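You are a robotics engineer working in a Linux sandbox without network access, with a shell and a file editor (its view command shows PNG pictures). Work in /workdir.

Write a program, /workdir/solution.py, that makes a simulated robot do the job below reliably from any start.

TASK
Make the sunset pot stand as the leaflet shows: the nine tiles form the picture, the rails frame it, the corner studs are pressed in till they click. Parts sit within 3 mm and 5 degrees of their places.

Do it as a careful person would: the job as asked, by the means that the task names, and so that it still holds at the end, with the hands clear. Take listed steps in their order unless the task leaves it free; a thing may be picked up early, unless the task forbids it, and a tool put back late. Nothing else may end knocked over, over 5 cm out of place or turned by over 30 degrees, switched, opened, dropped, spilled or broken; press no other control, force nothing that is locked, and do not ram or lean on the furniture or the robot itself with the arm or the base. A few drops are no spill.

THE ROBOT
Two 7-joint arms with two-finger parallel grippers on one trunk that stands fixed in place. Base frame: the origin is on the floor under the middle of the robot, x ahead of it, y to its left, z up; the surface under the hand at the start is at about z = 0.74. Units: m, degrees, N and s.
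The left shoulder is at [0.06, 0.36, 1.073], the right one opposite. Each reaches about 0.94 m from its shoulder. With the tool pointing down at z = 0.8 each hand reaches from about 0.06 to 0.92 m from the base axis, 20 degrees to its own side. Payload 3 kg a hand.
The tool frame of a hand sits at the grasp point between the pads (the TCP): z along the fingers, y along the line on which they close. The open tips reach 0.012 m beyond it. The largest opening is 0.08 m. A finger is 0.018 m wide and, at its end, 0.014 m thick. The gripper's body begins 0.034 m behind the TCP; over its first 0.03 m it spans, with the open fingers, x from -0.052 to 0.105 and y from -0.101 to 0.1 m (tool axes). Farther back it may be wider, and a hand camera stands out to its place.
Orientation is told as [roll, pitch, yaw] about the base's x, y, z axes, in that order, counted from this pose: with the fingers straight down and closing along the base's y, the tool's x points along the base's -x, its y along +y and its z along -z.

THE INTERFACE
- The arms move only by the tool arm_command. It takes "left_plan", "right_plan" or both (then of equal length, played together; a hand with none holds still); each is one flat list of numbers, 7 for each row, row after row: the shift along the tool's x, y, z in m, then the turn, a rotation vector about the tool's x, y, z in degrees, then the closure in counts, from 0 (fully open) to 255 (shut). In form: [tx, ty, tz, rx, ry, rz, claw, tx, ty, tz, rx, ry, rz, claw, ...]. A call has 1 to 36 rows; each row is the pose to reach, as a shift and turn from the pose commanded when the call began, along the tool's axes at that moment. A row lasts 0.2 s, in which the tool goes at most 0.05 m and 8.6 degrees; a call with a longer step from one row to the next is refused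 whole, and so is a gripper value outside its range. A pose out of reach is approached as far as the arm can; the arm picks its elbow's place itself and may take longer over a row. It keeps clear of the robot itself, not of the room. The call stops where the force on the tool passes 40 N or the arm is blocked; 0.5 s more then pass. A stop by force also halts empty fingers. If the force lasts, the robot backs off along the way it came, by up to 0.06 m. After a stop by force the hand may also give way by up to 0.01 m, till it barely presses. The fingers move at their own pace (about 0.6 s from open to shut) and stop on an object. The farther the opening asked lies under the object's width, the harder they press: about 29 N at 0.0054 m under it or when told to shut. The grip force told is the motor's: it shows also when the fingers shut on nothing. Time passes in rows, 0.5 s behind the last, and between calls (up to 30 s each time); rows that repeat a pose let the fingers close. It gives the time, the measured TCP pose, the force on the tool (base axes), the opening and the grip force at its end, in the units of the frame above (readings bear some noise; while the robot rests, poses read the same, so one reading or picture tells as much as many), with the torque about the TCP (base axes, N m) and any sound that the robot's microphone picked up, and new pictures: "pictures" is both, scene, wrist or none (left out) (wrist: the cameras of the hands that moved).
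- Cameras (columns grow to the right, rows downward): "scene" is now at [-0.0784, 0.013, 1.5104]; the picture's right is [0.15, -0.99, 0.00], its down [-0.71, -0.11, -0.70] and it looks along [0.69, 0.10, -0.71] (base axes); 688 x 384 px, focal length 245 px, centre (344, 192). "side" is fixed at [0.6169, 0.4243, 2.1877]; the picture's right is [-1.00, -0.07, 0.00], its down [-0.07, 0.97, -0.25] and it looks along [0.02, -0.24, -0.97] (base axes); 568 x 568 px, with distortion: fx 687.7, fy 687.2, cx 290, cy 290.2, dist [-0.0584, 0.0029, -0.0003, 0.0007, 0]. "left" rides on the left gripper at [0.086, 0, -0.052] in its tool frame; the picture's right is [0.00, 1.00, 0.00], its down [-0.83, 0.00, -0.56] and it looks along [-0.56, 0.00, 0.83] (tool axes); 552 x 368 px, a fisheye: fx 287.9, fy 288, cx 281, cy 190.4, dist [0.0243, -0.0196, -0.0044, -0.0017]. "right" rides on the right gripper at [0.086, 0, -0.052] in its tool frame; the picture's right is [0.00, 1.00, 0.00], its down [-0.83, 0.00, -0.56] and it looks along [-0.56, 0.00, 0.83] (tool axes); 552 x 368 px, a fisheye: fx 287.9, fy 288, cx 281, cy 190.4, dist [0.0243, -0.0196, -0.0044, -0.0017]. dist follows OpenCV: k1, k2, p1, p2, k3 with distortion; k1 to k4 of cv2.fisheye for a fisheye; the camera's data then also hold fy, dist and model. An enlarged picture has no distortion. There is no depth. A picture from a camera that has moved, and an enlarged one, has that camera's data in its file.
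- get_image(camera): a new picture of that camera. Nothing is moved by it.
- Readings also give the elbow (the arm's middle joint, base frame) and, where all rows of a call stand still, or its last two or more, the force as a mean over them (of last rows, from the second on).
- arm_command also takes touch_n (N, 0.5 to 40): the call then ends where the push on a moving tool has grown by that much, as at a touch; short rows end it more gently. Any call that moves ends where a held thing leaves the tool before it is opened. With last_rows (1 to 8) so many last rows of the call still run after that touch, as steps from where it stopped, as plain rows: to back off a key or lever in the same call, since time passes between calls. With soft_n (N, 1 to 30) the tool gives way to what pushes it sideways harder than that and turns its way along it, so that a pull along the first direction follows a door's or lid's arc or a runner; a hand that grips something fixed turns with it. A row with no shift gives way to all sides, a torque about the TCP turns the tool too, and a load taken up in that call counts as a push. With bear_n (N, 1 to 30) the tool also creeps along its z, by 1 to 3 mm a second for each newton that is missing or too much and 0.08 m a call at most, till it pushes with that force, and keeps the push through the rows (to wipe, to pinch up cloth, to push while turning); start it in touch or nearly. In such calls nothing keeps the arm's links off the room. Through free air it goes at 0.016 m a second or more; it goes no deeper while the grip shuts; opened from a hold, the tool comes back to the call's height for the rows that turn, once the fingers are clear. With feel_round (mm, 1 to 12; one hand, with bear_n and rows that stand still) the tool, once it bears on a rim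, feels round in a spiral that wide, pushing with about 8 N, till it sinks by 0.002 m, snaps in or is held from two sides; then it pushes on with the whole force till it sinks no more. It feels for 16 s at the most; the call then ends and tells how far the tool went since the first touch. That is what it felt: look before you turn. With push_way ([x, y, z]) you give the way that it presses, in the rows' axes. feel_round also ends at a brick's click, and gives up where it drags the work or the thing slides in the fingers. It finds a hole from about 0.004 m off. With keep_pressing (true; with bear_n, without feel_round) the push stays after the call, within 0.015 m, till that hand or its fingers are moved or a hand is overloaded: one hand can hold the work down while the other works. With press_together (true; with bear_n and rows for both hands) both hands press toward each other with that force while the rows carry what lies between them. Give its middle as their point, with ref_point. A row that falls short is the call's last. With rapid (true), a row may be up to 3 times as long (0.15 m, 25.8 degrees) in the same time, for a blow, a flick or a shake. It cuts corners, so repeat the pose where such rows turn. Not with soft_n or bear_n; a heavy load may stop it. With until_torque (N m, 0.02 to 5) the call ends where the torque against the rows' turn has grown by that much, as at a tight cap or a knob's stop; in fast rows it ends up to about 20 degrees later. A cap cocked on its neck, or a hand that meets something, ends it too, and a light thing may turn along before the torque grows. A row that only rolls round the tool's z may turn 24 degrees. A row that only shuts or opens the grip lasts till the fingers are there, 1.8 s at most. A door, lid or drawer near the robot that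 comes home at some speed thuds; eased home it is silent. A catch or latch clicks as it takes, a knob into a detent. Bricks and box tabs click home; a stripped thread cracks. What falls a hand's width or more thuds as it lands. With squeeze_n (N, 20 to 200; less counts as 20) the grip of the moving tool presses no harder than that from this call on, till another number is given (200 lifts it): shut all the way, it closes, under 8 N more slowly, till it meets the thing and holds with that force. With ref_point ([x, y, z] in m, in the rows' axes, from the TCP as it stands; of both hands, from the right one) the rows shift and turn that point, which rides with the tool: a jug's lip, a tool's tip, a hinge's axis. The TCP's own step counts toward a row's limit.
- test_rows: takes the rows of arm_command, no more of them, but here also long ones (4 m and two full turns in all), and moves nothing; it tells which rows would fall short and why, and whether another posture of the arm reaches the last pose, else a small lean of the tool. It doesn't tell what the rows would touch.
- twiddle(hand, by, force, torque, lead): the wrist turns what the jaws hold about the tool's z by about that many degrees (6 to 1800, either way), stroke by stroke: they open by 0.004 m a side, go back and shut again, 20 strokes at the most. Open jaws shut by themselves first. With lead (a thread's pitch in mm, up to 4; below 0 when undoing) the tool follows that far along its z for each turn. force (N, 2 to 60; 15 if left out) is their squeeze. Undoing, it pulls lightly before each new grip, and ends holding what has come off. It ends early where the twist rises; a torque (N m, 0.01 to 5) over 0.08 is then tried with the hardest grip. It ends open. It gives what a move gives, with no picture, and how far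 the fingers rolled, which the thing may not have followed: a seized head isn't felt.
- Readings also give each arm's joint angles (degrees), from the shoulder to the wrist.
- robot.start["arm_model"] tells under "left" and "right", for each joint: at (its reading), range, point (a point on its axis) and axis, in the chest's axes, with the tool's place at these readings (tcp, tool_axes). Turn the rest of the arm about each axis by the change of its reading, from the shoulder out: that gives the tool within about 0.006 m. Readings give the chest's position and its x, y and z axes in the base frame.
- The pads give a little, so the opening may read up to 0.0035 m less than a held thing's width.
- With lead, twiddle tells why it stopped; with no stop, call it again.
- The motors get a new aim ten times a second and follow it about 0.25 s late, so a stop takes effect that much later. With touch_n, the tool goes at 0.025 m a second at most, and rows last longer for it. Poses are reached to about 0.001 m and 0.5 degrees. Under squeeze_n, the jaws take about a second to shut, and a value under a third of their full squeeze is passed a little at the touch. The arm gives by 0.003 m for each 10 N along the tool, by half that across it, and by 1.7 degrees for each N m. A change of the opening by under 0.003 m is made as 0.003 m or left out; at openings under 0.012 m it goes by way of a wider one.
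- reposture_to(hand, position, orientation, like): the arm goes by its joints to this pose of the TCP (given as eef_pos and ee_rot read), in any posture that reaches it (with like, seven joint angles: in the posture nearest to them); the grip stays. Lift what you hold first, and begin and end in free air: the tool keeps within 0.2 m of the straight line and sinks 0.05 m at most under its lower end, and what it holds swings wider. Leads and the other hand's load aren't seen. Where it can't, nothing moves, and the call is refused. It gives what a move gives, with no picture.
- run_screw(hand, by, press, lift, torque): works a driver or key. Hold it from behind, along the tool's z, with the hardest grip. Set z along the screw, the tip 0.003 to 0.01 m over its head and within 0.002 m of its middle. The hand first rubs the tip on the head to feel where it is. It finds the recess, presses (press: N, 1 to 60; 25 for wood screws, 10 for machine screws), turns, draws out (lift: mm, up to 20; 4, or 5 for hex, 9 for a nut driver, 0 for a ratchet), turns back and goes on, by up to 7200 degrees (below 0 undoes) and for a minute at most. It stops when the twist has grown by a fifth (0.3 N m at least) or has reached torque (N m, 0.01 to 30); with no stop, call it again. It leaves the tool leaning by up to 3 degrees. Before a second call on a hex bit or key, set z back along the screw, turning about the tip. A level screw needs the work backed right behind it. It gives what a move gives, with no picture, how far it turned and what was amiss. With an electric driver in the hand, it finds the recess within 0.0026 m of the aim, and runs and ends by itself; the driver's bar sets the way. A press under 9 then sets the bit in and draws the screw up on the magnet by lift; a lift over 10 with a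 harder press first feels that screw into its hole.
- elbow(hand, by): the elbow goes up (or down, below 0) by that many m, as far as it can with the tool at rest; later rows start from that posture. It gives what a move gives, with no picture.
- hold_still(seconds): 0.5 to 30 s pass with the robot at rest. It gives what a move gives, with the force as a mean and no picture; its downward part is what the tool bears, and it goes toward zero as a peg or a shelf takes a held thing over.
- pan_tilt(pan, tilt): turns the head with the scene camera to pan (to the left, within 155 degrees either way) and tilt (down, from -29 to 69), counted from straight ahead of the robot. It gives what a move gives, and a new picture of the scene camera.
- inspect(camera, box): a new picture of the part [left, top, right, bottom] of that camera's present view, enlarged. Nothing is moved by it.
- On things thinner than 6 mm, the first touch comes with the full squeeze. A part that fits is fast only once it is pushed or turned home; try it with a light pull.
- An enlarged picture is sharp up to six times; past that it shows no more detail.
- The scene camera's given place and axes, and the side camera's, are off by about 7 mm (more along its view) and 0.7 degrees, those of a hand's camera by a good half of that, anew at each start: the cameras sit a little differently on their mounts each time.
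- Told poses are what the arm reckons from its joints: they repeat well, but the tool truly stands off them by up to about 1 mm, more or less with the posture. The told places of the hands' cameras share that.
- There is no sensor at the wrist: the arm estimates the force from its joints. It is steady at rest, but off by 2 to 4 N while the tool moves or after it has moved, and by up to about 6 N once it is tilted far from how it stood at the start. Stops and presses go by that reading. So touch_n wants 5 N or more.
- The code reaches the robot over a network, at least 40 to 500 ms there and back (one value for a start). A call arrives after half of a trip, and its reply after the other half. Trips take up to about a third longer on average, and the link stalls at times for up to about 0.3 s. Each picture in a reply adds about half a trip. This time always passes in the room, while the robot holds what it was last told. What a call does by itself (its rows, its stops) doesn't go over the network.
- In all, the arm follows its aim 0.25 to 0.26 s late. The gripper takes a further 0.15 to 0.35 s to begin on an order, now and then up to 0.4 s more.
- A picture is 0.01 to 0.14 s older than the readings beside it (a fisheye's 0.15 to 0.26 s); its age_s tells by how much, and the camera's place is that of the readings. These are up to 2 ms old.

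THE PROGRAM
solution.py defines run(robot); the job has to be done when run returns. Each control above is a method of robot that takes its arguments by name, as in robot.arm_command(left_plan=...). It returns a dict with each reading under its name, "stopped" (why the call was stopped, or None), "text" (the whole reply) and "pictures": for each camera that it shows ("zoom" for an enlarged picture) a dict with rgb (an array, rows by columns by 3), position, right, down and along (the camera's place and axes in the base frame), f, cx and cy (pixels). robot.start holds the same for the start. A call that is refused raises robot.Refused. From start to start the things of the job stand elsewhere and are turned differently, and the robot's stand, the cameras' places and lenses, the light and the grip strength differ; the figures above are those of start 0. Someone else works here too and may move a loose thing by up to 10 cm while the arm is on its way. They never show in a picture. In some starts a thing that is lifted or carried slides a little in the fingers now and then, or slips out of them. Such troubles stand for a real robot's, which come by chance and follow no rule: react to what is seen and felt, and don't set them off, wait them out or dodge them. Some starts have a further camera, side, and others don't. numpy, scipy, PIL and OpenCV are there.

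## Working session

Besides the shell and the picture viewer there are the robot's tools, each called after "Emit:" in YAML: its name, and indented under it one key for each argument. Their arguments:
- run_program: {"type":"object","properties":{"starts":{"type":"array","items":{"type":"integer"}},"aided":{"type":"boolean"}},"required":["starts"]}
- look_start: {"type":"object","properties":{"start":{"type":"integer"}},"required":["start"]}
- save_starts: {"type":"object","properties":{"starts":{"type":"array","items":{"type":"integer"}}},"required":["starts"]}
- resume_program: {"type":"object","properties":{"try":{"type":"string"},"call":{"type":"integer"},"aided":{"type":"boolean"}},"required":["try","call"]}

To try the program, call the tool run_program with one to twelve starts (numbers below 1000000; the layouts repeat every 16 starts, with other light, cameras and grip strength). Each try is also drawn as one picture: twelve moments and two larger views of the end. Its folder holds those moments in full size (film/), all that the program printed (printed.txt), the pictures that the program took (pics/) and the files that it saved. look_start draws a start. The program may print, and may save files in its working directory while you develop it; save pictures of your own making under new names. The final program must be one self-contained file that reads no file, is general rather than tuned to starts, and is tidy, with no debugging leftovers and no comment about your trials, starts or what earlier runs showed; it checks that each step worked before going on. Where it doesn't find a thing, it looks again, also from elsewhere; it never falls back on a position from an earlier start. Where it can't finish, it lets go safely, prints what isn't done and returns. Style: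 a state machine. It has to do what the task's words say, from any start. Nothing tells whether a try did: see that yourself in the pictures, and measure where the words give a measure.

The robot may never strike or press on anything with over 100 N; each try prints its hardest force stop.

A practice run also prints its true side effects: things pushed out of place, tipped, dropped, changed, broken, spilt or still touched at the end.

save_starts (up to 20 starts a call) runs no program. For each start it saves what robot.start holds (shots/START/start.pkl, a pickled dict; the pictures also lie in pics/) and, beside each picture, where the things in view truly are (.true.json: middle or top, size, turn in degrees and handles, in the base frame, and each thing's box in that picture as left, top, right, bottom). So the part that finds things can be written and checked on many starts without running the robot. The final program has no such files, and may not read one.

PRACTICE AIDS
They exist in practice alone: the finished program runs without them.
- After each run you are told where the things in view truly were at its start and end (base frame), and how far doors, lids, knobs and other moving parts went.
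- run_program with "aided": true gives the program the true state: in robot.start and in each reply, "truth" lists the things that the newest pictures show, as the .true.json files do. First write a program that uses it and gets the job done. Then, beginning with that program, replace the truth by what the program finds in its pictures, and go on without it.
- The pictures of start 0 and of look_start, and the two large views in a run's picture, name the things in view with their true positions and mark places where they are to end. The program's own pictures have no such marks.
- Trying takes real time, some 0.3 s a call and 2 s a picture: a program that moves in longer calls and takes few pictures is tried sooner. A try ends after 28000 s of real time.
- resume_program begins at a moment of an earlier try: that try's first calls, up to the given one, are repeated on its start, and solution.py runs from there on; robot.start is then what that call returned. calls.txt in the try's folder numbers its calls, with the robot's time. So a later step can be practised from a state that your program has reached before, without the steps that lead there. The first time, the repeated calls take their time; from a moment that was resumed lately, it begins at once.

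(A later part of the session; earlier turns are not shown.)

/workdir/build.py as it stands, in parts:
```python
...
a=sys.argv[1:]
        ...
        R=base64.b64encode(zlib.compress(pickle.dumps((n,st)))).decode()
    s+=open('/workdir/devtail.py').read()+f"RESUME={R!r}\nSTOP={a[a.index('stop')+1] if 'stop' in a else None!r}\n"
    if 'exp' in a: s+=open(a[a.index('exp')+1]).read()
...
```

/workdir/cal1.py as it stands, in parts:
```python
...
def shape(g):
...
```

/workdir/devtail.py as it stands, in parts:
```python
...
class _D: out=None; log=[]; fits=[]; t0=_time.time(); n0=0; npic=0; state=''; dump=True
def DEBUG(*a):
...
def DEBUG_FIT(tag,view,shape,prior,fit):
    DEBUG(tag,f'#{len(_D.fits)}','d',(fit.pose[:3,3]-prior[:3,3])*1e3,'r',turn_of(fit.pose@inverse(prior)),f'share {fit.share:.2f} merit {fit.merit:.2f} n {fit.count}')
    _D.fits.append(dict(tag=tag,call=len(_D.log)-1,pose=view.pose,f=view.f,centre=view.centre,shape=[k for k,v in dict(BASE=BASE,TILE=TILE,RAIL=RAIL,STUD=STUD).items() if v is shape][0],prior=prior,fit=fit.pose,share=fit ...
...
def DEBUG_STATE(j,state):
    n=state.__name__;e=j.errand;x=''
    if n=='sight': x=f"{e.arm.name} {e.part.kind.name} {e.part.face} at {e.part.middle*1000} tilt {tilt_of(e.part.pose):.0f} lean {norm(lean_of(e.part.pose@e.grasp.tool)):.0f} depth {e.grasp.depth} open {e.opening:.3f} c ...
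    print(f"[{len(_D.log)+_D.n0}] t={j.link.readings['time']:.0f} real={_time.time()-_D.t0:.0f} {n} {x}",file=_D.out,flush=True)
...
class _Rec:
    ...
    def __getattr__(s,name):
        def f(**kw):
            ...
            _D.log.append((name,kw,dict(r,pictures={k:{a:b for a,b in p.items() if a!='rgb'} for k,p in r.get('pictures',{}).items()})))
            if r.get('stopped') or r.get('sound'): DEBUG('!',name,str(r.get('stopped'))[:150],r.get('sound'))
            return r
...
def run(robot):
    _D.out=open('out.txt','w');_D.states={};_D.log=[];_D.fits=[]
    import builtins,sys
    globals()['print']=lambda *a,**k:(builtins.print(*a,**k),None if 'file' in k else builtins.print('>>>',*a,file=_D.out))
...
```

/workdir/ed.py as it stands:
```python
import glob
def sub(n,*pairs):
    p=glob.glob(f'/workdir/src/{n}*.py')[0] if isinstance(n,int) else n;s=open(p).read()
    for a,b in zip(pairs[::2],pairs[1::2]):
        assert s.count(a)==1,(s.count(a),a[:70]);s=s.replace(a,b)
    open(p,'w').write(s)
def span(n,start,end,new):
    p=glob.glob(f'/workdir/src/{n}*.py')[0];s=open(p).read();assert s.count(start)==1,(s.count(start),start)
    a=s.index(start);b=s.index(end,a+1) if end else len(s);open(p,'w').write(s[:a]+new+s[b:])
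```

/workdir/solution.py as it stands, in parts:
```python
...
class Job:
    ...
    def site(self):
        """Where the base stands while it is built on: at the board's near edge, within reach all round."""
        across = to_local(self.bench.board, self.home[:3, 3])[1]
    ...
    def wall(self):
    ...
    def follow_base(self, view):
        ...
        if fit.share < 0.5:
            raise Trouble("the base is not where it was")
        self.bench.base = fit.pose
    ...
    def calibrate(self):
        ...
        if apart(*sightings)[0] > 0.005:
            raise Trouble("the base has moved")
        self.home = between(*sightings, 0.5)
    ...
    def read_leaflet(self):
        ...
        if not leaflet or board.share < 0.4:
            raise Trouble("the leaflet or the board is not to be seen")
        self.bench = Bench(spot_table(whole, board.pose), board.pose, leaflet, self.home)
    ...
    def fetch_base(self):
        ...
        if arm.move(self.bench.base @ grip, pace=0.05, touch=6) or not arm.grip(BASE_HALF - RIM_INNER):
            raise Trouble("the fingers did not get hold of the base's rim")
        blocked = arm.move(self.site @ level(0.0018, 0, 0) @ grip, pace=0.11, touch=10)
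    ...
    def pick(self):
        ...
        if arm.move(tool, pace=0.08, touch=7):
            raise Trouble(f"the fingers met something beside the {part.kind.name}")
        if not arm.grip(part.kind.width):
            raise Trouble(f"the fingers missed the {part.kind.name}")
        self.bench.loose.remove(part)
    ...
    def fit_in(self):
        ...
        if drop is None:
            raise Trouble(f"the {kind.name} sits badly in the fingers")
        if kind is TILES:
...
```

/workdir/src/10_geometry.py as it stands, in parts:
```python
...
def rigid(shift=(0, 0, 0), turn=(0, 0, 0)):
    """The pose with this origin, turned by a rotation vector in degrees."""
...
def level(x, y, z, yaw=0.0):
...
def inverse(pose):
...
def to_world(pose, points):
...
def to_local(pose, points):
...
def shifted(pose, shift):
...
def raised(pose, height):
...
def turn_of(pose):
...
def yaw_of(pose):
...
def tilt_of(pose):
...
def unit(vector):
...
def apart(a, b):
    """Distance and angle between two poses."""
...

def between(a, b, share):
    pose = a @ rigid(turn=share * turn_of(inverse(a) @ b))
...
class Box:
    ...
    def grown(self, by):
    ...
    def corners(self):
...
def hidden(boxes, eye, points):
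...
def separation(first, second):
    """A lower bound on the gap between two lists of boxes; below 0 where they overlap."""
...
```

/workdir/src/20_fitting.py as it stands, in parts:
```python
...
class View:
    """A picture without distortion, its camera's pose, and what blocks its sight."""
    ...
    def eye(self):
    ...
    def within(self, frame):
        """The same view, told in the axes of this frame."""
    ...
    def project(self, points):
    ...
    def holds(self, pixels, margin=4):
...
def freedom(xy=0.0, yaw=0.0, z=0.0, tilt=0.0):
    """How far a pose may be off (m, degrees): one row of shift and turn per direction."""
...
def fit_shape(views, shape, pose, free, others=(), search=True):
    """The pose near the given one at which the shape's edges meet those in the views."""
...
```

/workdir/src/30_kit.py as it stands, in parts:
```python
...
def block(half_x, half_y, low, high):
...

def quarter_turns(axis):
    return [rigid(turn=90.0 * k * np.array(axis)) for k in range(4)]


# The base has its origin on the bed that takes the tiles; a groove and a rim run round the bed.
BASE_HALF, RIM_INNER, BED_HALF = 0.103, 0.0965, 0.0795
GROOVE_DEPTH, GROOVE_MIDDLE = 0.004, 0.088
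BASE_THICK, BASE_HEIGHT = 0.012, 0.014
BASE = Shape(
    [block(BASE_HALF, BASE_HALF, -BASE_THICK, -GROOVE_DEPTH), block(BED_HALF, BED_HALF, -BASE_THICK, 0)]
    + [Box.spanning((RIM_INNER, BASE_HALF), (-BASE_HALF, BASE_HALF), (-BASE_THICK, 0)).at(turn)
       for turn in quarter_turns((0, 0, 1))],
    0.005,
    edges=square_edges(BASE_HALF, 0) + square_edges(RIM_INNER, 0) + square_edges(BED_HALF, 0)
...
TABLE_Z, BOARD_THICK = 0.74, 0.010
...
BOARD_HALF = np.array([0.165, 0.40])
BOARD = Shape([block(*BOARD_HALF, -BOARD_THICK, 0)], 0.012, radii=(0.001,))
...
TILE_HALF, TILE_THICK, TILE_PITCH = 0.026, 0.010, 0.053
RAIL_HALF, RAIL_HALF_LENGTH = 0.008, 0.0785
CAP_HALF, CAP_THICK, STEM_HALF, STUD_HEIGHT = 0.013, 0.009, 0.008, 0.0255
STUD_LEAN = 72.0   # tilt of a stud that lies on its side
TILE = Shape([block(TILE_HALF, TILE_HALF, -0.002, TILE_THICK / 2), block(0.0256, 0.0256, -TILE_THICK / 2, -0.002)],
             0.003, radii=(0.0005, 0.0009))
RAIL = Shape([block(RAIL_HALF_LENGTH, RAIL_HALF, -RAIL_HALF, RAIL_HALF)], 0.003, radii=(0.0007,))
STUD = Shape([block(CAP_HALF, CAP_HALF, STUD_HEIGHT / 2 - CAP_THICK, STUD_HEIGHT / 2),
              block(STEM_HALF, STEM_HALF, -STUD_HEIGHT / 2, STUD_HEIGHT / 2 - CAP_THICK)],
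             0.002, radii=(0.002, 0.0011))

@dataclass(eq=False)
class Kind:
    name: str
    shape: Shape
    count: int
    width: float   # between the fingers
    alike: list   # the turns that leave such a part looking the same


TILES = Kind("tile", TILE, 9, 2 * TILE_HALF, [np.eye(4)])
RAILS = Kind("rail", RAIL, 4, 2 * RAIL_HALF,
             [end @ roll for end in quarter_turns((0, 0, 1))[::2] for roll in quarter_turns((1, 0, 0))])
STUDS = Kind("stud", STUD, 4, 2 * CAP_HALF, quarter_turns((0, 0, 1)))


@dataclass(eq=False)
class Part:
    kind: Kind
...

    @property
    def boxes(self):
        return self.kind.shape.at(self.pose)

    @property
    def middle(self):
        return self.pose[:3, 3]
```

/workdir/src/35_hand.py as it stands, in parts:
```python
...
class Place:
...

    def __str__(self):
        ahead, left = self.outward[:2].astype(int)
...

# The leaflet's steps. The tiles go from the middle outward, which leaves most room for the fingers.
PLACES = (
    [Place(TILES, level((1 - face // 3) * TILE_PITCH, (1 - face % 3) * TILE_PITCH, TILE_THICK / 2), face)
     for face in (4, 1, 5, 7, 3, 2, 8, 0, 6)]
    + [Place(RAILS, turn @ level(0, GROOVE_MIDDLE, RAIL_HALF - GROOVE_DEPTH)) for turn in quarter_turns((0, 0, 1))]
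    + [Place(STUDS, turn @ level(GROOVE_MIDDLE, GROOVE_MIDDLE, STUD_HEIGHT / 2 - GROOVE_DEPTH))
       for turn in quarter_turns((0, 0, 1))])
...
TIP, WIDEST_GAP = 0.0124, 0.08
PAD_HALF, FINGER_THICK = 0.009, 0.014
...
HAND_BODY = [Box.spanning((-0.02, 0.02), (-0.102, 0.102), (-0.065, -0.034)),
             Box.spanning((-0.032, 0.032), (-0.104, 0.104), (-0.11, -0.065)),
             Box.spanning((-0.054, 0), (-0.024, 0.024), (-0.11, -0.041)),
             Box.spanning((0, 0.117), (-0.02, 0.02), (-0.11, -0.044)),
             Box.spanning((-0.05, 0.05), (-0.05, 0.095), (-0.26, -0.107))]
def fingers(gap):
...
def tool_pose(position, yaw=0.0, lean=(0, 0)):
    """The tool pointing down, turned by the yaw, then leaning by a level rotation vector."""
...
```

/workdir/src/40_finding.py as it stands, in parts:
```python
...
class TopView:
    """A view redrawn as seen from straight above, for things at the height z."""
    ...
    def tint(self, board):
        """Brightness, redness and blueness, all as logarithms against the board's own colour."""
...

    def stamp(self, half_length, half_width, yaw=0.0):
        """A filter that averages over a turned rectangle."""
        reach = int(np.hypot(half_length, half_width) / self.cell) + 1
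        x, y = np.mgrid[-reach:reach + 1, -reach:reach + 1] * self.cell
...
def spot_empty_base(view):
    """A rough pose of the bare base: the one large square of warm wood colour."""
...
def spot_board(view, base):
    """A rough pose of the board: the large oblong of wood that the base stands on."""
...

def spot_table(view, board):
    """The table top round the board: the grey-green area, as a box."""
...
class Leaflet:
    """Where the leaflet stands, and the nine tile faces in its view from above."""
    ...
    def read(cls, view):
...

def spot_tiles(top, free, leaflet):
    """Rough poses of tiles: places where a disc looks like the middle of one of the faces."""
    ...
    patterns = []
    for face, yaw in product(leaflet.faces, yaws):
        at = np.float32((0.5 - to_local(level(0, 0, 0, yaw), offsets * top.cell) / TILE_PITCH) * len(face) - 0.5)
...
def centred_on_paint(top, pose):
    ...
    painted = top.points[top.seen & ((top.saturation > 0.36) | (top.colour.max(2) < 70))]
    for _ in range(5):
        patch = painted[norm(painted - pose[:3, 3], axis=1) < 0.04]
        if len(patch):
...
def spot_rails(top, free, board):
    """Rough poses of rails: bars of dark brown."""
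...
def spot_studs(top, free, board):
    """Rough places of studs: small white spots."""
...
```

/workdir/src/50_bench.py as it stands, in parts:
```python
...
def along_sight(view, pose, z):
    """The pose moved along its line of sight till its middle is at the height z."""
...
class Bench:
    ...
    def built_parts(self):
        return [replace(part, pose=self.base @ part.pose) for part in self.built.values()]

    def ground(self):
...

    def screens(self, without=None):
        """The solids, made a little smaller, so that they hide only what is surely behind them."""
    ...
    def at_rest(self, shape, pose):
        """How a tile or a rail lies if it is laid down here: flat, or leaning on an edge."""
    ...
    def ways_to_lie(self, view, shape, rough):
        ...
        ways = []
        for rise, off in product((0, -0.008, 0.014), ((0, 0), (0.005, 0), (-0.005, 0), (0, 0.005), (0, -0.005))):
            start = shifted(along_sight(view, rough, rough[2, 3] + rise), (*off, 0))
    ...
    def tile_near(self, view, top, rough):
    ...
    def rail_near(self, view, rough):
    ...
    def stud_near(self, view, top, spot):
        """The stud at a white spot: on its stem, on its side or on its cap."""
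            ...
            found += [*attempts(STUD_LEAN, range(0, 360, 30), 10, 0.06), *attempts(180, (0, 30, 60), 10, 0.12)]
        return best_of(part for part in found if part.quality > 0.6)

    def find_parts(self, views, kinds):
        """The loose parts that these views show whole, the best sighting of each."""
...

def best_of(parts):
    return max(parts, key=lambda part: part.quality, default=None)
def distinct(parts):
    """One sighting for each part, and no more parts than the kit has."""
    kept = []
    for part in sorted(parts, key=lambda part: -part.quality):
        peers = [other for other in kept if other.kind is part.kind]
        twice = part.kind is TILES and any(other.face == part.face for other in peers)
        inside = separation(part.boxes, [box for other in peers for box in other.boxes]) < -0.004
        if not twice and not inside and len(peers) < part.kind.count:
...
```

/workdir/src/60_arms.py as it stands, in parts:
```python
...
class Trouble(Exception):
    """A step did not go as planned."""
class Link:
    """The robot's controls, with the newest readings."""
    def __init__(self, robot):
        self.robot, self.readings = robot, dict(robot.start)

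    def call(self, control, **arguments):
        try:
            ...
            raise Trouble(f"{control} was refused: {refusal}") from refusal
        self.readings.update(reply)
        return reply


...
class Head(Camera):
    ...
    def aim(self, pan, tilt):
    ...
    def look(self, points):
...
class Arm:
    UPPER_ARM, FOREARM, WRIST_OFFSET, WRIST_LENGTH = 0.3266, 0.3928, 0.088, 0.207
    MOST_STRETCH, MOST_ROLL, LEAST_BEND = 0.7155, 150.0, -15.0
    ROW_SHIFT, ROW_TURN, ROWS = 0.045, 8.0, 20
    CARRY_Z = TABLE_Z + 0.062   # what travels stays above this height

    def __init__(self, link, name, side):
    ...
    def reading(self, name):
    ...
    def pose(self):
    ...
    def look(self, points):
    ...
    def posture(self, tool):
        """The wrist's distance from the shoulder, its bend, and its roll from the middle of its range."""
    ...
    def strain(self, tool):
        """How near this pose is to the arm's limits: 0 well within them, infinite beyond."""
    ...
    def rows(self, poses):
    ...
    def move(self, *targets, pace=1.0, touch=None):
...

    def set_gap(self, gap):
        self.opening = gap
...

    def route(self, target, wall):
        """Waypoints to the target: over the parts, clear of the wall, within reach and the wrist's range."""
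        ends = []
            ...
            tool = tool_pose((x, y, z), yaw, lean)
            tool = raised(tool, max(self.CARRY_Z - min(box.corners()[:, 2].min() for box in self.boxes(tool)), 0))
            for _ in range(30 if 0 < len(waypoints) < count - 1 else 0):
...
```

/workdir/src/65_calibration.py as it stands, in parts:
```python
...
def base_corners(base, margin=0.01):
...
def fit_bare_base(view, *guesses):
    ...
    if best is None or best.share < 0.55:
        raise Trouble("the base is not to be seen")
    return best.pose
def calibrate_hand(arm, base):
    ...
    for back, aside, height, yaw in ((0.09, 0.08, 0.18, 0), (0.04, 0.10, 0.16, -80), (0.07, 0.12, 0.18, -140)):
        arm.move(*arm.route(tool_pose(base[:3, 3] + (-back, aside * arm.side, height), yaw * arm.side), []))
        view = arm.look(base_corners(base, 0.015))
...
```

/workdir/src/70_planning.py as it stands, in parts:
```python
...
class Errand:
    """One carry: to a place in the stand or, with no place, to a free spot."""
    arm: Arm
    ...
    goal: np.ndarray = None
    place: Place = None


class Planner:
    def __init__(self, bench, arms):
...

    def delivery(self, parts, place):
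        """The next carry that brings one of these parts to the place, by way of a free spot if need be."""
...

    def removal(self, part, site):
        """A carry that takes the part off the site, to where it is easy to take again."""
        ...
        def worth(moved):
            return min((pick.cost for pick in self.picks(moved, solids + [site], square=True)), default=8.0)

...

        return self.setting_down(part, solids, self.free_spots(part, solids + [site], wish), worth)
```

```bash
cd /workdir
python3 - <<'EOF'
from ed import *
# ---- kit
span(35,'    def __str__(self)','# The leaflet','''    @property
    def rank(self):
        """Places are filled by rank: in the leaflet's steps, and the tiles from the middle outward."""
        return (TILES, RAILS, STUDS).index(self.kind), np.count_nonzero(self.outward)

    def takes(self, part):
        return part.kind is self.kind and part.face == self.face

    def seat(self, pose):
        """Of the poses in which a part fills this place, the one nearest to the given pose."""
        return min((self.pose @ alike for alike in self.kind.alike), key=lambda seat: apart(seat, pose)[1])

    def filled_by(self, pose):
        off = inverse(self.seat(pose)) @ pose
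        return (abs(np.r_[off[:3, 3], turn_of(off)]) < self.kind.tolerance).all()

    def __str__(self):
        ahead, left = self.outward[:2].astype(int)
        words = [("", "far")[ahead] if ahead >= 0 else "near", ("", "left", "right")[left]]
        return f"the {' '.join(filter(None, words)) or 'middle'} {self.kind.name}"


''')
sub(35,'[("", "far")[ahead] if ahead >= 0 else "near", ','[("", "far", "near")[ahead], ',"# The leaflet's steps. The tiles go from the middle outward, which leaves most room for the fingers.\n","")
span(30,'@dataclass(eq=False)\nclass Kind','@dataclass(eq=False)\nclass Part','''@dataclass(eq=False)
class Kind:
    name: str
    shape: Shape
    count: int
    width: float       # between the fingers
    tolerance: tuple   # shifts and turns by which such a part may be off its place
    alike: list        # the turns that leave it looking the same


TILES = Kind("tile", TILE, 9, 2 * TILE_HALF, (0.0018, 0.0018, 0.0018, 3.5, 3.5, 2.0), [np.eye(4)])
RAILS = Kind("rail", RAIL, 4, 2 * RAIL_HALF, (0.0014, 0.0013, 0.0013, 7.0, 1.4, 1.5), quarter_turns((0, 0, 1))[::2])
STUDS = Kind("stud", STUD, 4, 2 * CAP_HALF, (0.0025, 0.0025, 0.0025, 5.0, 5.0, 5.0), quarter_turns((0, 0, 1)))
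KINDS = (TILES, RAILS, STUDS)


''')
sub(35,'(TILES, RAILS, STUDS).index','KINDS.index')
import glob,re
for f in glob.glob('/workdir/src/*.py'):
    s=open(f).read();open(f,'w').write(s.replace('quarter_turns((0, 0, 1))','QUARTER_TURNS'))
sub(30,'''def quarter_turns(axis):
    return [rigid(turn=90.0 * k * np.array(axis)) for k in range(4)]

''','''QUARTER_TURNS = [level(0, 0, 0, yaw) for yaw in (0, 90, 180, 270)]
''','''        return self.pose[:3, 3]
''','''        return self.pose[:3, 3]

    def surroundings(self, margin):
        return np.vstack([box.grown(margin).corners() for box in self.boxes])

    def at(self, frame):
        return replace(self, pose=frame @ self.pose)
''')
# ---- bench
sub(50,'''        return [replace(part, pose=self.base @ part.pose) for part in self.built.values()]
''','''        return [part.at(self.base) for part in self.built.values()]

    def open_places(self):
        return [place for place in PLACES if place not in self.built]

    def missing(self):
        """The kinds of which a part is unaccounted for."""
        known = [part.kind for part in [*self.loose, *self.built.values()]]
        return [kind for kind in KINDS if known.count(kind) < kind.count]

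    def sort_out(self):
        """Count tiles and rails as built where they lie in their places, and as loose where they do not."""
        for place, part in list(self.built.items()):
            if part.kind is not STUDS and not place.filled_by(part.pose):
                self.loose.append(self.built.pop(place).at(self.base))
        for place, part in product(self.open_places(), list(self.loose)):
            if part.kind is not STUDS and place.takes(part) and place.filled_by(inverse(self.base) @ part.pose):
                self.loose.remove(part)
                self.built[place] = part.at(inverse(self.base))
''','''    def screens(self, without''','''    def skyline(self):
        """The height of the tallest thing on the table, the leaflet aside."""
        return max(box.corners()[:, 2].max() for box in self.solids() if box is not self.leaflet.wall)

    def screens(self, without''')
span(50,'    def find_parts(self','def best_of','''    def sightings(self, view, kinds):
        """The parts of these kinds that the view shows whole."""
        low, high = self.table.corners().min(0), self.table.corners().max(0)
        top = TopView(view, self.board_z + TILE_THICK, (low[0] - 0.04, min(high[0], 1.05)),
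                      (low[1] - 0.04, min(high[1] + 0.04, 0.8)), 0.002)
        behind = hidden([self.leaflet.wall.grown(0.012)], view.eye, top.points.reshape(-1, 3)).reshape(top.seen.shape)
        free = (self.table.distance(top.points) < 0.03) & ~behind
        for part in self.built_parts():
            free &= norm(top.points - along_sight(view, part.pose, top.points[0, 0, 2])[:3, 3], axis=2) > 0.004
        faces = [face for k, face in enumerate(self.leaflet.faces) if k not in [place.face for place in self.built]]
        for kind in kinds:
            if kind is TILES:
                parts = [self.tile_near(view, top, rough) for rough in spot_tiles(top, free, faces)]
            elif kind is RAILS:
                parts = [self.rail_near(view, rough) for rough in spot_rails(top, free, self.board)]
            else:
                parts = [self.stud_near(view, top, spot) for spot in spot_studs(top, free, self.board)]
            for part in filter(None, parts):
                if view.holds(view.project(part.surroundings(0))).all():
                    yield part

    def take_stock(self, views, kinds):
        """Renew the list of loose parts. One that is not seen is kept unless another sighting takes its place."""
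        built = self.built_parts()
        seen = sorted((part for view in views for part in self.sightings(view, kinds)), key=lambda part: -part.quality)
        self.loose = [part for part in distinct(built + seen + self.loose) if part not in built]

    def shows(self, view, part):
        """False if the view shows another face, or another turn of it, where this tile is thought to be."""
        if part.kind is not TILES:
            return True
        likeness = self.leaflet.likeness(view, part.pose)
        return likeness[part.face, 0] > likeness.max() - 0.08 or likeness.max() < 0.6

    def follow_base(self, view, guess=None):
        """Measure the base anew. Tells whether it was found."""
        guess = self.base if guess is None else guess
        parts = [part.at(guess) for part in self.built.values()] + self.loose
        covers = [box.grown(0.0006) for part in parts for box in part.boxes]
        for free in (freedom(0.0015, 0.6, 0.0006), freedom(0.005, 2, 0.0006)):
            fit = fit_shape([view], BASE, guess, free, covers)
            DEBUG_FIT("base", view, BASE, guess, fit)
            if fit.share > 0.62:
                self.base = fit.pose
                return True
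        return False

    def follow_built(self, view):
        """Measure the built parts that are in full view. Returns the places at which the part is not to be seen."""
        view, unseen = view.within(self.base), []
        for place, part in self.built.items():
            others = [other for other in self.built.values() if other is not part]
            loose = [box.at(inverse(self.base)) for other in self.loose for box in other.boxes]
            outline = to_world(part.pose, part.kind.shape.points)
            if not view.holds(view.project(outline)).all() or hidden(view.blockers + loose, view.eye, outline).mean() > 0.15:
                continue
            covers = [box.grown(-0.0005) for other in others for box in other.boxes] + loose
            for free in (freedom(0.001, 1), freedom(0.002, 2, 0.002, 5)):
                fit = fit_shape([view], part.kind.shape, place.seat(part.pose), free, covers)
                if fit.share > 0.75:
                    break
            DEBUG_FIT("check " + str(place), view, part.kind.shape, place.seat(part.pose), fit)
            if fit.share > 0.5 and self.shows(view, replace(part, pose=fit.pose)):
                part.pose = fit.pose
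            else:
                unseen.append(place)
        return unseen


''')
sub(50,'''    """One sighting for each part, and no more parts than the kit has."""
    kept = []
    for part in sorted(parts, key=lambda part: -part.quality):''','''    """The first sighting of each part, and no more parts than the kit has."""
    kept = []
    for part in parts:''','[box for other in peers for box in other.boxes]) < -0.004','[box for other in kept for box in other.boxes]) < -0.005','product((0, -0.008, 0.014), (','product((0, -0.008, 0.014, 0.024), (','part.quality > 0.6)','part.quality > 0.7)')
sub(40,'def spot_tiles(top, free, leaflet):','def spot_tiles(top, free, faces):','product(leaflet.faces, yaws)','product(faces, yaws)',
'''def spot_table(''','''def spot_rim(view, board):
    """A rough pose of the base, whatever lies on it: a square frame of warm wood colour."""
    x, y, z = board[:3, 3] + (0, 0, BASE_HEIGHT - 0.003)
    top = TopView(view, z, (x - 0.28, x + 0.28), (y - 0.4, y + 0.4), 0.002)
    light, red, blue = top.tint(board)
    wood, dark = np.float32(top.seen & (blue < -0.15) & (red > 0.08)), np.float32(top.seen & (light < -0.25) & (red > 0))
    yaws, scores = np.arange(-44, 45, 2), []
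    for yaw in yaws:
        inner, outer, beyond = (np.float32(top.stamp(half, half, yaw, 0.17) > 0) for half in (0.094, 0.104, 0.114))
        scores.append(cv2.filter2D(wood + dark, -1, 2 * outer - inner - beyond, borderType=cv2.BORDER_CONSTANT))
    which, *at = np.unravel_index(np.argmax(scores), np.shape(scores))
    return along_sight(view, level(*top.points[tuple(at)], yaws[which]), board[2, 3] + BASE_HEIGHT)


def spot_table(''','''yaw=0.0):
        """A filter that averages over a turned rectangle."""
        reach = int(np.hypot(half_length, half_width) / self.cell) + 1''','''yaw=0.0, size=None):
        """A filter that averages over a turned rectangle."""
        reach = int((size or np.hypot(half_length, half_width)) / self.cell) + 1''')
# ---- arms
sub(60,'''    CARRY_Z = TABLE_Z + 0.062   # what travels stays above this height
''','','def route(self, target, wall):','def route(self, target, floor=TABLE_Z + 0.08, wall=()):','over the parts, clear','above the floor, clear','max(self.CARRY_Z - min','max(floor - min',
'for _ in range(5):\n            distance','for _ in range(6):\n            distance',
'''    def set_gap(self, gap):''','''    def press(self, force, *poses, **options):
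        """Bear straight down with this force, through these poses. Tells whether something clicked."""
        down = [float(value) for value in -self.pose[2, :3]]
        reply = self.link.call("arm_command", **self.rows([self.pose] * 4 + list(poses)), bear_n=force, push_way=down,
                               **options)
        DEBUG("press", self.reading("eef_pos"), self.reading("force"), reply.get("heard"))
        return any(sound in str(reply.get("heard")) for sound in ("snap", "click"))

    def withdraw(self):
        """Go up out of a press. The first step is long, since the arm's aim lies deep in what it pressed."""
        self.link.call("arm_command", **self.rows([raised(self.pose, height) for height in (0.016, 0.028, 0.04)]))

    def set_gap(self, gap):''')
# ---- planner
sub(70,'''    """One carry: to a place in the stand or, with no place, to a free spot."""''','''    """One move of a part: to a place in the stand or, with no place, to a free spot."""''',
'''    place: Place = None

''','''    place: Place = None
    manner: str = "carry"   # or "drag", under the fingertips

''')
span(70,'    def delivery(self','    def removal(self','''    def presses(self, part, solids):
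        """The ways to lay the fingertips on the part's top."""
        half = part.kind.shape.corners.max(0)
        for arm, pitch, back, flip in product(self.arms, (0, 20, 32, 44), (0, 0.012, 0.024), (0, 180)):
            outward = unit((part.middle - arm.shoulder) * (1, 1, 0))
            spot = *np.clip(-back * outward @ part.pose[:3, :2], 0.007 - half[:2], half[:2] - 0.007), half[2]
            yaw = np.degrees(np.arctan2(outward[1], outward[0])) if pitch else yaw_of(part.pose) + 90
            tool = tool_pose((0, 0, 0), yaw + flip, pitch * np.cross(outward, (0, 0, 1))[:2])
            tip = to_world(tool, (-PAD_HALF * np.sign(round(tool[2, 0], 3)), 0, TIP))
            tool = shifted(tool, to_world(part.pose, spot) - tip)
            opening = 0 if pitch else half[0] / 2
            cost = arm.strain(tool) + pitch / 30 + 40 * back + (0 if pitch else tilt_of(part.pose) / 4)
            body = [box.at(tool) for box in HAND_BODY]
            if cost < np.inf and separation(body, solids + part.boxes) > 0.012:
                yield Errand(arm, part, Grasp(inverse(part.pose) @ tool, 0, 0, False), opening, cost, manner="drag")

    def dragging(self, part, solids, goals):
        """The best way to drag the part to one of these goals, each given with a cost."""
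        best, presses = None, list(self.presses(part, solids))
        for (goal, worth), press in product(goals, presses):
            tool = slide(part.pose, goal) @ part.pose @ press.grasp.tool
            cost = press.cost + worth + press.arm.strain(tool)
            if cost < (best.cost if best else np.inf) and separation([box.at(tool) for box in HAND_BODY], solids) > 0.012:
                best = replace(press, goal=goal, cost=cost)
        return best

    def drawing_near(self, part, solids):
        """A drag that brings a part from the edge of the arms' reach to where it can be taken."""
        neighbours = [box for other in self.bench.loose if other is not part for box in other.boxes] + self.bench.stand()
        goals = []
        for heading in (180, 150, 210):
            for distance in np.arange(0.01, 0.075, 0.01):
                shift = to_world(level(0, 0, 0, heading), (distance, 0, 0))
                goal = self.bench.at_rest(part.kind.shape, shifted(part.pose, shift))
                if separation(part.kind.shape.at(goal), neighbours) < 0.003 or goal[2, 3] > part.middle[2] + 0.007:
                    break
                if tilt_of(goal) < 1 and tilt_of(self.bench.at_rest(part.kind.shape, shifted(goal, (0.008, 0, 0)))) < 1:
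                    picks = self.picks(replace(part, pose=goal), solids)
                    goals += [(goal, pick.cost + 10 * distance + abs(heading - 180) / 100) for pick in picks[:1]]
        return self.dragging(part, solids, goals)

    def direct(self, place):
        """The best single move that fills the place."""
        errands = []
        for part in filter(place.takes, self.bench.loose):
            solids = self.bench.solids(part)
            errand = self.fitting(part, place, solids)
            seat = self.bench.base @ place.seat(inverse(self.bench.base) @ part.pose)
            if part.kind is not STUDS and apart(seat, part.pose)[0] < 0.012 and (not errand or tilt_of(part.pose) < 1):
                errand = self.dragging(part, solids, [(seat, 0)]) or errand
            errands += [replace(errand, place=place)] if errand else []
        return min(errands, key=lambda errand: errand.cost, default=None)

    def relay(self, place):
        """A move that brings a part to where it can be taken for the place."""
        target = (self.bench.base @ place.pose)[:3, 3]
        for part in sorted(filter(place.takes, self.bench.loose), key=lambda part: norm(part.middle - target)):
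            solids = self.bench.solids(part)

            def worth(moved):
                onward = self.fitting(moved, place, solids)
                return onward.cost if onward else np.inf

            def wish(point):
                return norm(point - target) + 0.5 * norm(point - part.middle) + 0.3 * point[0]

            errand = self.setting_down(part, solids, self.free_spots(part, solids, wish), worth)
            if part.kind is not STUDS and (not errand or errand.grasp.cost > 2):
                errand = self.drawing_near(part, solids) or errand
            if part.kind is STUDS and not errand and tilt_of(part.pose) > 100:
                errand = self.setting_down(part, solids, self.free_spots(part, solids, wish, STUD_LEAN), lambda moved: 0)
            if errand:
                return errand
        return None

''')
sub(10,'''def between(a''','''def slide(a, b):
    """The level motion that takes the pose a over the pose b."""
    return level(*b[:2, 3], 0, yaw_of(b)) @ inverse(level(*a[:2, 3], 0, yaw_of(a)))


def between(a''')
sub(65,'yaw * arm.side), []))','yaw * arm.side)))')
EOF
cat > src/80_job.py <<'EOF'


# --------------------------------------------------------------------------
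# The job, as a state machine: each state does one step and returns the next
# --------------------------------------------------------------------------

class Job:
    MOST_STEPS = 60   # that may pass without a further part built in

    def __init__(self, robot):
        self.link = Link(robot)
        self.head = Head(self.link)
        self.arms = [Arm(self.link, "left", 1), Arm(self.link, "right", -1)]
        self.bench = self.planner = self.errand = None
        self.home = None      # where the base stood at the start
        self.unsighted = []   # poses at which a hand camera could not make out a part
        self.searches = 0

    def run(self):
        state, steps, most_built = self.prepare, 0, 0
        while state:
            DEBUG_STATE(self, state)
            try:
                state = state()
            except Trouble as trouble:
                print(f"In the step {state.__name__}: {trouble}.")
                state = self.recover
            steps += 1
            if self.bench and len(self.bench.built) > most_built:
                steps, most_built = 0, len(self.bench.built)
            if state and steps > self.MOST_STEPS and not any(arm.load for arm in self.arms):
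                state = self.give_up()

    # ---- helpers

    @property
    def site(self):
        """Where the base stands while it is built on: at the board's near edge, within reach all round."""
        across = to_local(self.bench.board, self.home[:3, 3])[1]
        return self.bench.board @ level(BASE_HALF + 0.002 - BOARD_HALF[0], across, BASE_HEIGHT)

    def route(self, arm, target):
        if not self.bench:
            return arm.route(target)
        return arm.route(target, max(self.bench.skyline(), self.bench.board_z + STUD_HEIGHT) + 0.013,
                         [self.bench.leaflet.wall])

    def park(self, but=None):
        for arm in self.arms:
            if arm is not but and apart(arm.pose, arm.rest)[0] > 0.01:
                arm.move(*self.route(arm, arm.rest))

    def travel(self, arm, target):
        self.park(but=arm)
        arm.move(*self.route(arm, target))

    def nearest_arm(self, pose):
        return min(self.arms, key=lambda arm: norm(pose[:3, 3] - arm.shoulder))

    def table_views(self, board):
        fields = (block(0.24, 0.2, -BOARD_THICK, 0).at(board @ level(0, y, 0)) for y in (0.38, 0.05, -0.28))
        return [self.head.look(field.corners()) for field in fields]

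    def look_at_base(self, arm, around):
        """Look at the stand round this pose, and measure the base and what the hand holds."""
        view = arm.look(block(0.105, 0.105, 0, 0.025).at(around).corners())
        if arm.load:
            self.follow_load(arm, view)
        if not self.bench.follow_base(view):
            raise Trouble("the base is not where it was")
        return view

    def follow_load(self, arm, view):
        load, play = arm.load, np.diag([0.0015, 0.0003, 0.001, 0.4, 2.0, 0.4])
        fit = fit_shape([view.within(arm.pose)], load.kind.shape, load.pose, play)
        if fit.share < 0.75:
            slid = fit_shape([view.within(arm.pose)], load.kind.shape, load.pose, play * (4, 1, 4, 1, 5, 1))
            fit = slid if slid.merit > fit.merit + 0.05 else fit
        DEBUG_FIT("load", view.within(arm.pose), load.kind.shape, load.pose, fit)
        if fit.share < 0.45:
            raise Trouble(f"the {load.kind.name} is not to be made out in the fingers")
        load.pose = fit.pose
        view.blockers += [box.grown(0.001) for box in load.at(arm.pose).boxes]

    def let_go(self, arm):
        part, arm.load = arm.load.at(arm.pose), None
        arm.set_gap(part.kind.width + 0.007)
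        return part

    # ---- states: getting to know the bench

    def prepare(self):
        self.park()
        self.head.mount = np.eye(4)
        for pan in (4, -10, 18):
            rough = spot_empty_base(self.head.aim(pan, 42))
            if rough is not None:
                self.home = fit_bare_base(self.head.look(base_corners(rough, 0.035)), rough)
                return self.calibrate
        raise Trouble("the base is not to be seen")

    def calibrate(self):
        sightings = []
        for arm in self.arms:
            sightings.append(calibrate_hand(arm, sightings[0] if sightings else self.home))
            self.park()
        if apart(*sightings)[0] > 0.005:
            raise Trouble("the base has moved")
        self.home = between(*sightings, 0.5)
        DEBUG("home", sightings[0][:3, 3] * 1000, sightings[1][:3, 3] * 1000)
        calibrate_head(self.head, self.home)
        return self.read_leaflet

    def read_leaflet(self):
        whole = View(self.head.whole, self.head.mount)
        rough = spot_board(whole, self.home)
        views = self.table_views(rough)
        board = fit_shape(views, BOARD, rough, freedom(0.006, 0.5), BASE.at(self.home))
        DEBUG("board", rough[:3, 3] * 1000, board.pose[:3, 3] * 1000, yaw_of(board.pose), board.share)
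        leaflet = Leaflet.read(self.head.look(to_world(board.pose, [(0.22, 0.28, -0.03), (0.3, -0.33, 0.2)])))
        if not leaflet or board.share < 0.4:
            raise Trouble("the leaflet or the board is not to be seen")
        self.bench = Bench(spot_table(whole, board.pose), board.pose, leaflet, self.home)
        self.planner = Planner(self.bench, self.arms)
        self.bench.take_stock(views, KINDS)
        return self.search if self.bench.missing() else self.choose

    def survey(self):
        """Look at everything anew with the head camera."""
        bench = self.bench
        self.park()
        stand = self.head.look(base_corners(bench.base, 0.03))
        if not bench.follow_base(stand):
            rough = spot_rim(self.head.look(base_corners(bench.base, 0.16)), bench.board)
            stand = self.head.look(base_corners(rough, 0.03))
            if not bench.follow_base(stand, rough):
                raise Trouble("the base is not to be seen")
        views = self.table_views(bench.board)
        bench.take_stock(views, [kind for kind in KINDS if kind in [place.kind for place in bench.open_places()]])
        gone = [place for place in bench.follow_built(stand) if place.kind is not STUDS]
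        for place in gone:
            del bench.built[place]
        if gone:
            bench.take_stock(views, bench.missing())
        return self.search if bench.missing() else self.choose

    def search(self):
        """Look for missing parts with the hand cameras, from another side each time."""
        bench = self.bench
        turn = (0, -70, 40, -130)[self.searches % 4]
        self.searches += 1
        for y, x in product((0.05, -0.15, -0.35, 0.25, 0.45), (-0.11, 0.11)):
            field = bench.board @ level(x, y, 0)
            arm = self.nearest_arm(field)
            tool = field @ level(0, 0, 0, turn * arm.side) @ tool_pose((-0.08, 0, 0.2))
            while arm.strain(tool) > 0.5 and tool[0, 3] > 0.45:
                tool = shifted(tool, (-0.02, 0, 0))
            arm.opening = WIDEST_GAP
            self.travel(arm, tool)
            bench.take_stock([arm.look(block(0.14, 0.17, 0, 0).at(field).corners())], bench.missing())
            if not bench.missing():
                break
        return self.choose

    # ---- states: deciding what comes next

    def choose(self):
        bench, planner = self.bench, self.planner
        bench.sort_out()
        places = bench.open_places()
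        if not places:
            return self.inspect
        places = [place for place in places if place.rank == places[0].rank]
        at_site = apart(bench.base, self.site)[0] < 0.015 or (bench.built and bench.base[0, 3] < self.site[0, 3] + 0.015)
        site = bench.base if at_site else self.site
        margins = (0.002, 0.002) if at_site else (0.012, 0.02)
        swept = [block(*np.add(BASE_HALF, margins), -0.03, 0.03).at(between(bench.base, site, share)) for share in (0.5, 1)]
        in_the_way = [part for part in bench.loose if separation(part.boxes, swept) < 0]
        if not at_site and not in_the_way:
            return self.fetch_base

        def options():
            for part in sorted(in_the_way, key=lambda part: -part.middle[2]):
                yield from (planner.direct(place, [part]) for place in places if at_site and place.takes(part))
                yield planner.removal(part, swept)
            if at_site:
                yield from (planner.direct(place, bench.loose) for place in places)
                yield from (planner.relay(place) for place in places)
            wanted = in_the_way or [part for part in bench.loose if any(place.takes(part) for place in places)]
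            for part in wanted:
                ring = block(0.11, 0.11, -0.03, 0.03).at(level(*part.middle))
                crowd = [other for other in bench.loose if other is not part and separation(other.boxes, [ring]) < 0]
                for other in sorted(crowd, key=lambda other: separation(other.boxes, part.boxes)):
                    yield planner.removal(other, swept + [ring])

        self.errand = next(filter(None, options()), None)
        if not self.errand:
            raise Trouble(f"no way is open to fit {places[0]}")
        return self.sight

    # ---- states: moving the base

    def fetch_base(self):
        """Draw the base by its near rim to where the hands reach all of it from above."""
        bench, arm, opening = self.bench, self.nearest_arm(self.bench.base), 0.013
        straddle = tool_pose((-GROOVE_MIDDLE - (FINGER_THICK + opening) / 2, 0, TIP - 0.003), -90 * arm.side)
        grip = tool_pose((-(BASE_HALF + RIM_INNER) / 2, 0, TIP - 0.003), -90 * arm.side)
        arm.opening = opening
        self.travel(arm, raised(bench.base @ straddle, 0.09))
        self.look_at_base(arm, bench.base)
        arm.move(raised(bench.base @ straddle, 0.01), pace=0.5)
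        if arm.move(bench.base @ straddle, pace=0.05, touch=6) or not arm.grip(BASE_HALF - RIM_INNER):
            raise Trouble("the fingers did not get hold of the base's rim")
        blocked = arm.move(self.site @ grip, pace=0.11, touch=10)
        bench.base = slide(bench.base @ grip, arm.pose) @ bench.base
        arm.set_gap(opening)
        arm.move(raised(arm.pose, 0.09))
        self.look_at_base(arm, bench.base)
        if blocked:
            raise Trouble("something is in the base's way")
        return self.choose

    def return_base(self):
        """Push the finished stand toward where the base stood at the start."""
        bench, arm = self.bench, self.nearest_arm(self.bench.base)
        pusher = tool_pose((-BASE_HALF - PAD_HALF, 0, TIP + 0.004 - BASE_HEIGHT))
        arm.opening = 0.07
        self.travel(arm, raised(bench.base @ pusher, 0.1))
        self.look_at_base(arm, bench.base)
        way = to_local(bench.base, self.home[:3, 3])[0]
        if way < 0.001:
            return self.finish
        start = bench.base @ shifted(pusher, (-0.005, 0, 0))
        arm.move(raised(start, 0.035), pace=0.5)
        end = self.home @ shifted(pusher, (-0.003 * (way > 0.01), 0, 0))
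        if arm.move(start, end, pace=0.11 if way > 0.01 else 0.04, touch=12):
            raise Trouble("something is in the stand's way")
        arm.move(shifted(arm.pose, (-0.005, 0, 0)), shifted(arm.pose, (-0.005, 0, 0.04)), pace=0.3)
        bench.base = end @ inverse(pusher)
        return self.return_base

    # ---- states: moving a part

    def sight(self):
        """Hold the hand over the part and measure it from close by."""
        errand, bench = self.errand, self.bench
        arm, part = errand.arm, errand.part
        arm.opening = WIDEST_GAP
        self.travel(arm, raised(part.pose @ errand.grasp.tool, 0.065))
        view = arm.look(part.surroundings(0.016))
        fits = [fit_shape([view], part.kind.shape, part.pose, freedom(0.002, 2.5, 0.001, 1.0), bench.screens(part))]
        if fits[0].share < 0.75:
            fits.append(fit_shape([view], part.kind.shape, part.pose, freedom(0.004, 6, 0.002, 5), bench.screens(part)))
        fit = fits[-1] if fits[-1].share > max(fits[0].share + 0.1, 0.65) else fits[0]
        DEBUG_FIT("sight", view, part.kind.shape, part.pose, fit)
        if fit.share > 0.5 and bench.shows(view, replace(part, pose=fit.pose)):
            distance, angle = apart(fit.pose, part.pose)
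            part.pose = fit.pose
            if distance > 0.005 or angle > 5:
                return self.choose
        elif not any(apart(pose, part.pose)[0] < 0.003 for pose in self.unsighted):
            self.unsighted.append(part.pose)
            bench.loose.remove(part)
            raise Trouble(f"the {part.kind.name} is not where it was seen")
        return self.pick if errand.manner == "carry" else self.drag

    def drag(self):
        """Slide the part under the fingertips."""
        errand = self.errand
        arm, part = errand.arm, errand.part
        tool = part.pose @ errand.grasp.tool
        arm.set_gap(errand.opening)
        arm.move(raised(tool, 0.012), pace=0.4)
        if not arm.move(raised(tool, -0.014), pace=0.04, touch=6):
            raise Trouble(f"the fingertips did not meet the {part.kind.name}")
        start, end = arm.pose, slide(part.pose, errand.goal) @ arm.pose
        count = int(apart(start, end)[0] / 0.003) + 4
        arm.press(6, *(between(start, end, min(k / count, 1)) for k in range(1, count + 3)))
        arm.withdraw()
        part.pose = errand.goal
        return self.check_part

    def pick(self):
        errand = self.errand
        arm, part = errand.arm, errand.part
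        tool = part.pose @ errand.grasp.tool
        arm.opening = errand.opening
        arm.move(raised(tool, 0.025), pace=0.4)
        self.bench.loose.remove(part)
        if arm.move(tool, pace=0.08, touch=7) and apart(arm.pose, tool)[0] > 0.002:
            raise Trouble(f"the fingers met something beside the {part.kind.name}")
        if errand.grasp.depth < 0.005:
            arm.settle(tool, 0.0006)
        if not arm.grip(part.kind.width):
            raise Trouble(f"the fingers missed the {part.kind.name}")
        arm.load = replace(part, pose=inverse(errand.grasp.tool))
        arm.move(raised(tool, 0.008), raised(tool, 0.03), pace=0.25)
        self.follow_load(arm, arm.look(arm.load.at(arm.pose).surroundings(0.012)))
        return self.fit_in if errand.place else self.set_down

    def set_down(self):
        errand, arm = self.errand, self.errand.arm
        self.travel(arm, raised(errand.goal @ inverse(arm.load.pose), 0.03))
        self.follow_load(arm, arm.look(arm.load.at(arm.pose).surroundings(0.012)))
        tool = errand.goal @ inverse(arm.load.pose)
        arm.move(raised(tool, 0.02), pace=0.3)
        arm.move(tool, pace=0.06, touch=7)
        errand.part = self.let_go(arm)
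        self.bench.loose.append(errand.part)
        arm.move(raised(arm.pose, 0.03), pace=0.25)
        return self.check_part

    def fit_in(self):
        """Bring the part to its place from just outside, so that it cannot land on a neighbour."""
        errand, bench = self.errand, self.bench
        arm, place, kind = errand.arm, errand.place, errand.part.kind
        seat = place.seat(inverse(bench.base) @ errand.goal)

        def tool(out, up):
            return bench.base @ shifted(seat, place.outward * out + (0, 0, up)) @ inverse(arm.load.pose)

        def feel_along(*steps, pace=0.04):
            if arm.move(*(tool(*step) for step in steps), pace=pace, touch=7):
                raise Trouble(f"{place} met something on its way in")

        self.travel(arm, tool(0.002, 0.026))
        self.look_at_base(arm, bench.base @ seat)
        drop = self.planner.drop(tool(0, 0), kind, bench.solids(), slack=0.002)
        DEBUG("drop", drop)
        if drop is None or arm.posture(tool(0, 0))[0] > arm.FULL_STRETCH:
            raise Trouble(f"the {kind.name} sits badly in the fingers")
        if kind is TILES:
            arm.move(tool(0.0025, 0.014), pace=0.3)
            feel_along((0.0025, drop + 0.0015), (0, drop + 0.0006))
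            arm.settle(tool(0, drop + 0.0004), 0.0005)
        elif kind is RAILS:
            arm.move(tool(0.003, 0.019), pace=0.3)
            feel_along((0.003, 0.0065), (-0.0004, 0.0065), (0, 0.0058))
            arm.settle(tool(0, 0.0058), 0.0005, RAIL_HALF_LENGTH)
            arm.move(tool(0, drop), pace=0.02)
            arm.settle(tool(0, drop), 0.0005, RAIL_HALF_LENGTH)
        else:
            arm.move(tool(0.001, 0.019), pace=0.3)
            feel_along((0.001, 0.011), (-0.0002, 0.0058))
            arm.settle(tool(-0.0002, 0.0058), 0.0005)
            arm.move(tool(-0.0002, 0), pace=0.02, touch=7)
            return self.press_stud
        DEBUG("off", (arm.pose[:3, 3] - tool(0, drop)[:3, 3]) * 1000, turn_of(arm.pose @ inverse(tool(0, drop))), arm.reading("force"))
        bench.built[place] = replace(self.let_go(arm), pose=seat)
        arm.move(raised(arm.pose, 0.02), pace=0.2)
        return self.check_stand

    def press_stud(self):
        arm, place, bench = self.errand.arm, self.errand.place, self.bench
        seat = place.seat(inverse(bench.base) @ self.errand.goal)

        def proud():
            return to_local(bench.base @ seat, arm.load.at(arm.pose).middle)[2]

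        DEBUG("proud", to_local(bench.base @ seat, arm.load.at(arm.pose).middle) * 1000, arm.reading("force"), self.link.clicked)
        clicked = self.link.clicked or (proud() < 0.003 and arm.press(30)) or arm.press(30, feel_round=2)
        DEBUG("proud", to_local(bench.base @ seat, arm.load.at(arm.pose).middle) * 1000)
        stud = self.let_go(arm)
        arm.withdraw()
        if not clicked:
            bench.loose.append(stud)
            raise Trouble(f"{place} did not click")
        bench.built[place] = replace(stud, pose=seat)
        return self.check_stand

    # ---- states: checking

    def check_part(self):
        """See where a part that was dragged or set down has come to lie."""
        arm, part = self.errand.arm, self.errand.part
        arm.opening = WIDEST_GAP
        arm.move(raised(arm.pose, 0.035), pace=0.3)
        view = arm.look(part.surroundings(0.02))
        fit = fit_shape([view], part.kind.shape, part.pose, freedom(0.003, 5, 0.001, 1), self.bench.screens(part))
        DEBUG_FIT("laid", view, part.kind.shape, part.pose, fit)
        if fit.share < 0.55 or not self.bench.shows(view, replace(part, pose=fit.pose)):
            raise Trouble(f"the {part.kind.name} is not where it was put")
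        part.pose = fit.pose
        if self.errand.place:
            self.look_at_base(arm, part.pose)
        return self.choose

    def check_stand(self):
        arm, place, bench = self.errand.arm, self.errand.place, self.bench
        arm.opening = WIDEST_GAP
        arm.move(raised(arm.pose, bench.base[2, 3] + 0.1 - arm.pose[2, 3]), pace=0.6)
        if place in bench.follow_built(self.look_at_base(arm, bench.base @ place.pose)):
            raise Trouble(f"{place} is not to be seen in its place")
        return self.choose

    def inspect(self):
        return self.return_base

    def finish(self):
        self.park()
        view = self.head.look(base_corners(self.bench.base))
        self.bench.follow_base(view)
        self.bench.follow_built(view)
        DEBUG("FINAL", (self.bench.base[:3, 3] - self.home[:3, 3]) * 1000, yaw_of(self.bench.base) - yaw_of(self.home))
        print("The pot stand is built.")
        return None

    # ---- states: when something goes wrong

    def recover(self):
        """Get the hands free and clear, setting down what they hold."""
        for arm in self.arms if self.bench else ():
            if arm.load:
                arm.move(raised(arm.pose, 0.02), pace=0.2)
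                self.errand = self.planner.unloading(arm, self.errand.part.middle)
                if self.errand:
                    return self.set_down
                self.let_go(arm)
            if arm.pose[2, 3] < self.bench.board_z + 0.07:
                arm.set_gap(min(arm.gap + 0.008, WIDEST_GAP))
                arm.withdraw()
        return self.survey if self.bench else self.prepare

    def give_up(self):
        self.park()
        print("Not done:", ", ".join(map(str, self.bench.open_places() if self.bench else PLACES)))


def run(robot):
    Job(robot).run()
EOF
python3 - <<'EOF'
from ed import *
sub(70,'def direct(self, place):','def direct(self, place, parts):','for part in filter(place.takes, self.bench.loose):\n            solids','for part in filter(place.takes, parts):\n            solids',
'solids + [site], square=True','solids + site, square=True','self.free_spots(part, solids + [site], wish), worth)','''self.free_spots(part, solids + site, wish), worth)

    def unloading(self, arm, near):
        """Where the hand can set down what it holds, however that sits in the fingers."""
        solids, grasp = self.bench.solids(), Grasp(inverse(arm.load.pose), 0, 0, False)
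        for tilt in (0, STUD_LEAN) if arm.load.kind is STUDS else (0,):
            for spot in self.free_spots(arm.load, solids, lambda point: norm(point - near) + 0.5 * point[0], tilt):
                tool = raised(spot @ grasp.tool, 0.002)
                if arm.strain(tool) < 1 and self.room(tool, arm.load.kind, solids):
                    return Errand(arm, arm.load.at(arm.pose), grasp, arm.opening, 0, spot)
        return None''')
sub(60,'''        self.readings.update(reply)
''','''        self.readings.update(reply)
        self.clicked = any(sound in str(reply.get("heard")) for sound in ("snap", "click"))
''','''robot, dict(robot.start)
''','''robot, dict(robot.start)
        self.clicked = False   # during the last call
''','''        return any(sound in str(reply.get("heard")) for sound in ("snap", "click"))
''','''        return self.link.clicked
''','MOST_STRETCH, MOST_ROLL, LEAST_BEND = 0.7155,','MOST_STRETCH, FULL_STRETCH, MOST_ROLL, LEAST_BEND = 0.7145, 0.718,')
sub('/workdir/devtail.py',"r.get('sound'): DEBUG('!',name,str(r.get('stopped'))[:150],r.get('sound'))","r.get('heard'): DEBUG('!',len(_D.log)+_D.n0,str(r.get('stopped'))[:90],r.get('heard'))",
'x=f"{e.arm.name} {e.part','x=f"{e.manner} {e.arm.name} {e.part','_D.log=[];_D.fits=[]\n    import','_D.log=[];_D.fits=[];_D.t0=_time.time()\n    import',
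"    DEBUG(tag,f'#{len(_D.fits)}'","    if not tag.startswith('check') or fit.share<.7 or apart(fit.pose,prior)[0]>.0012 or apart(fit.pose,prior)[1]>1.5: DEBUG(tag,f'#{len(_D.fits)}'")
EOF
python3 build.py stop "sum('recover' in l for l in open('out.txt'))>7"
```

```text
2017 lines
```

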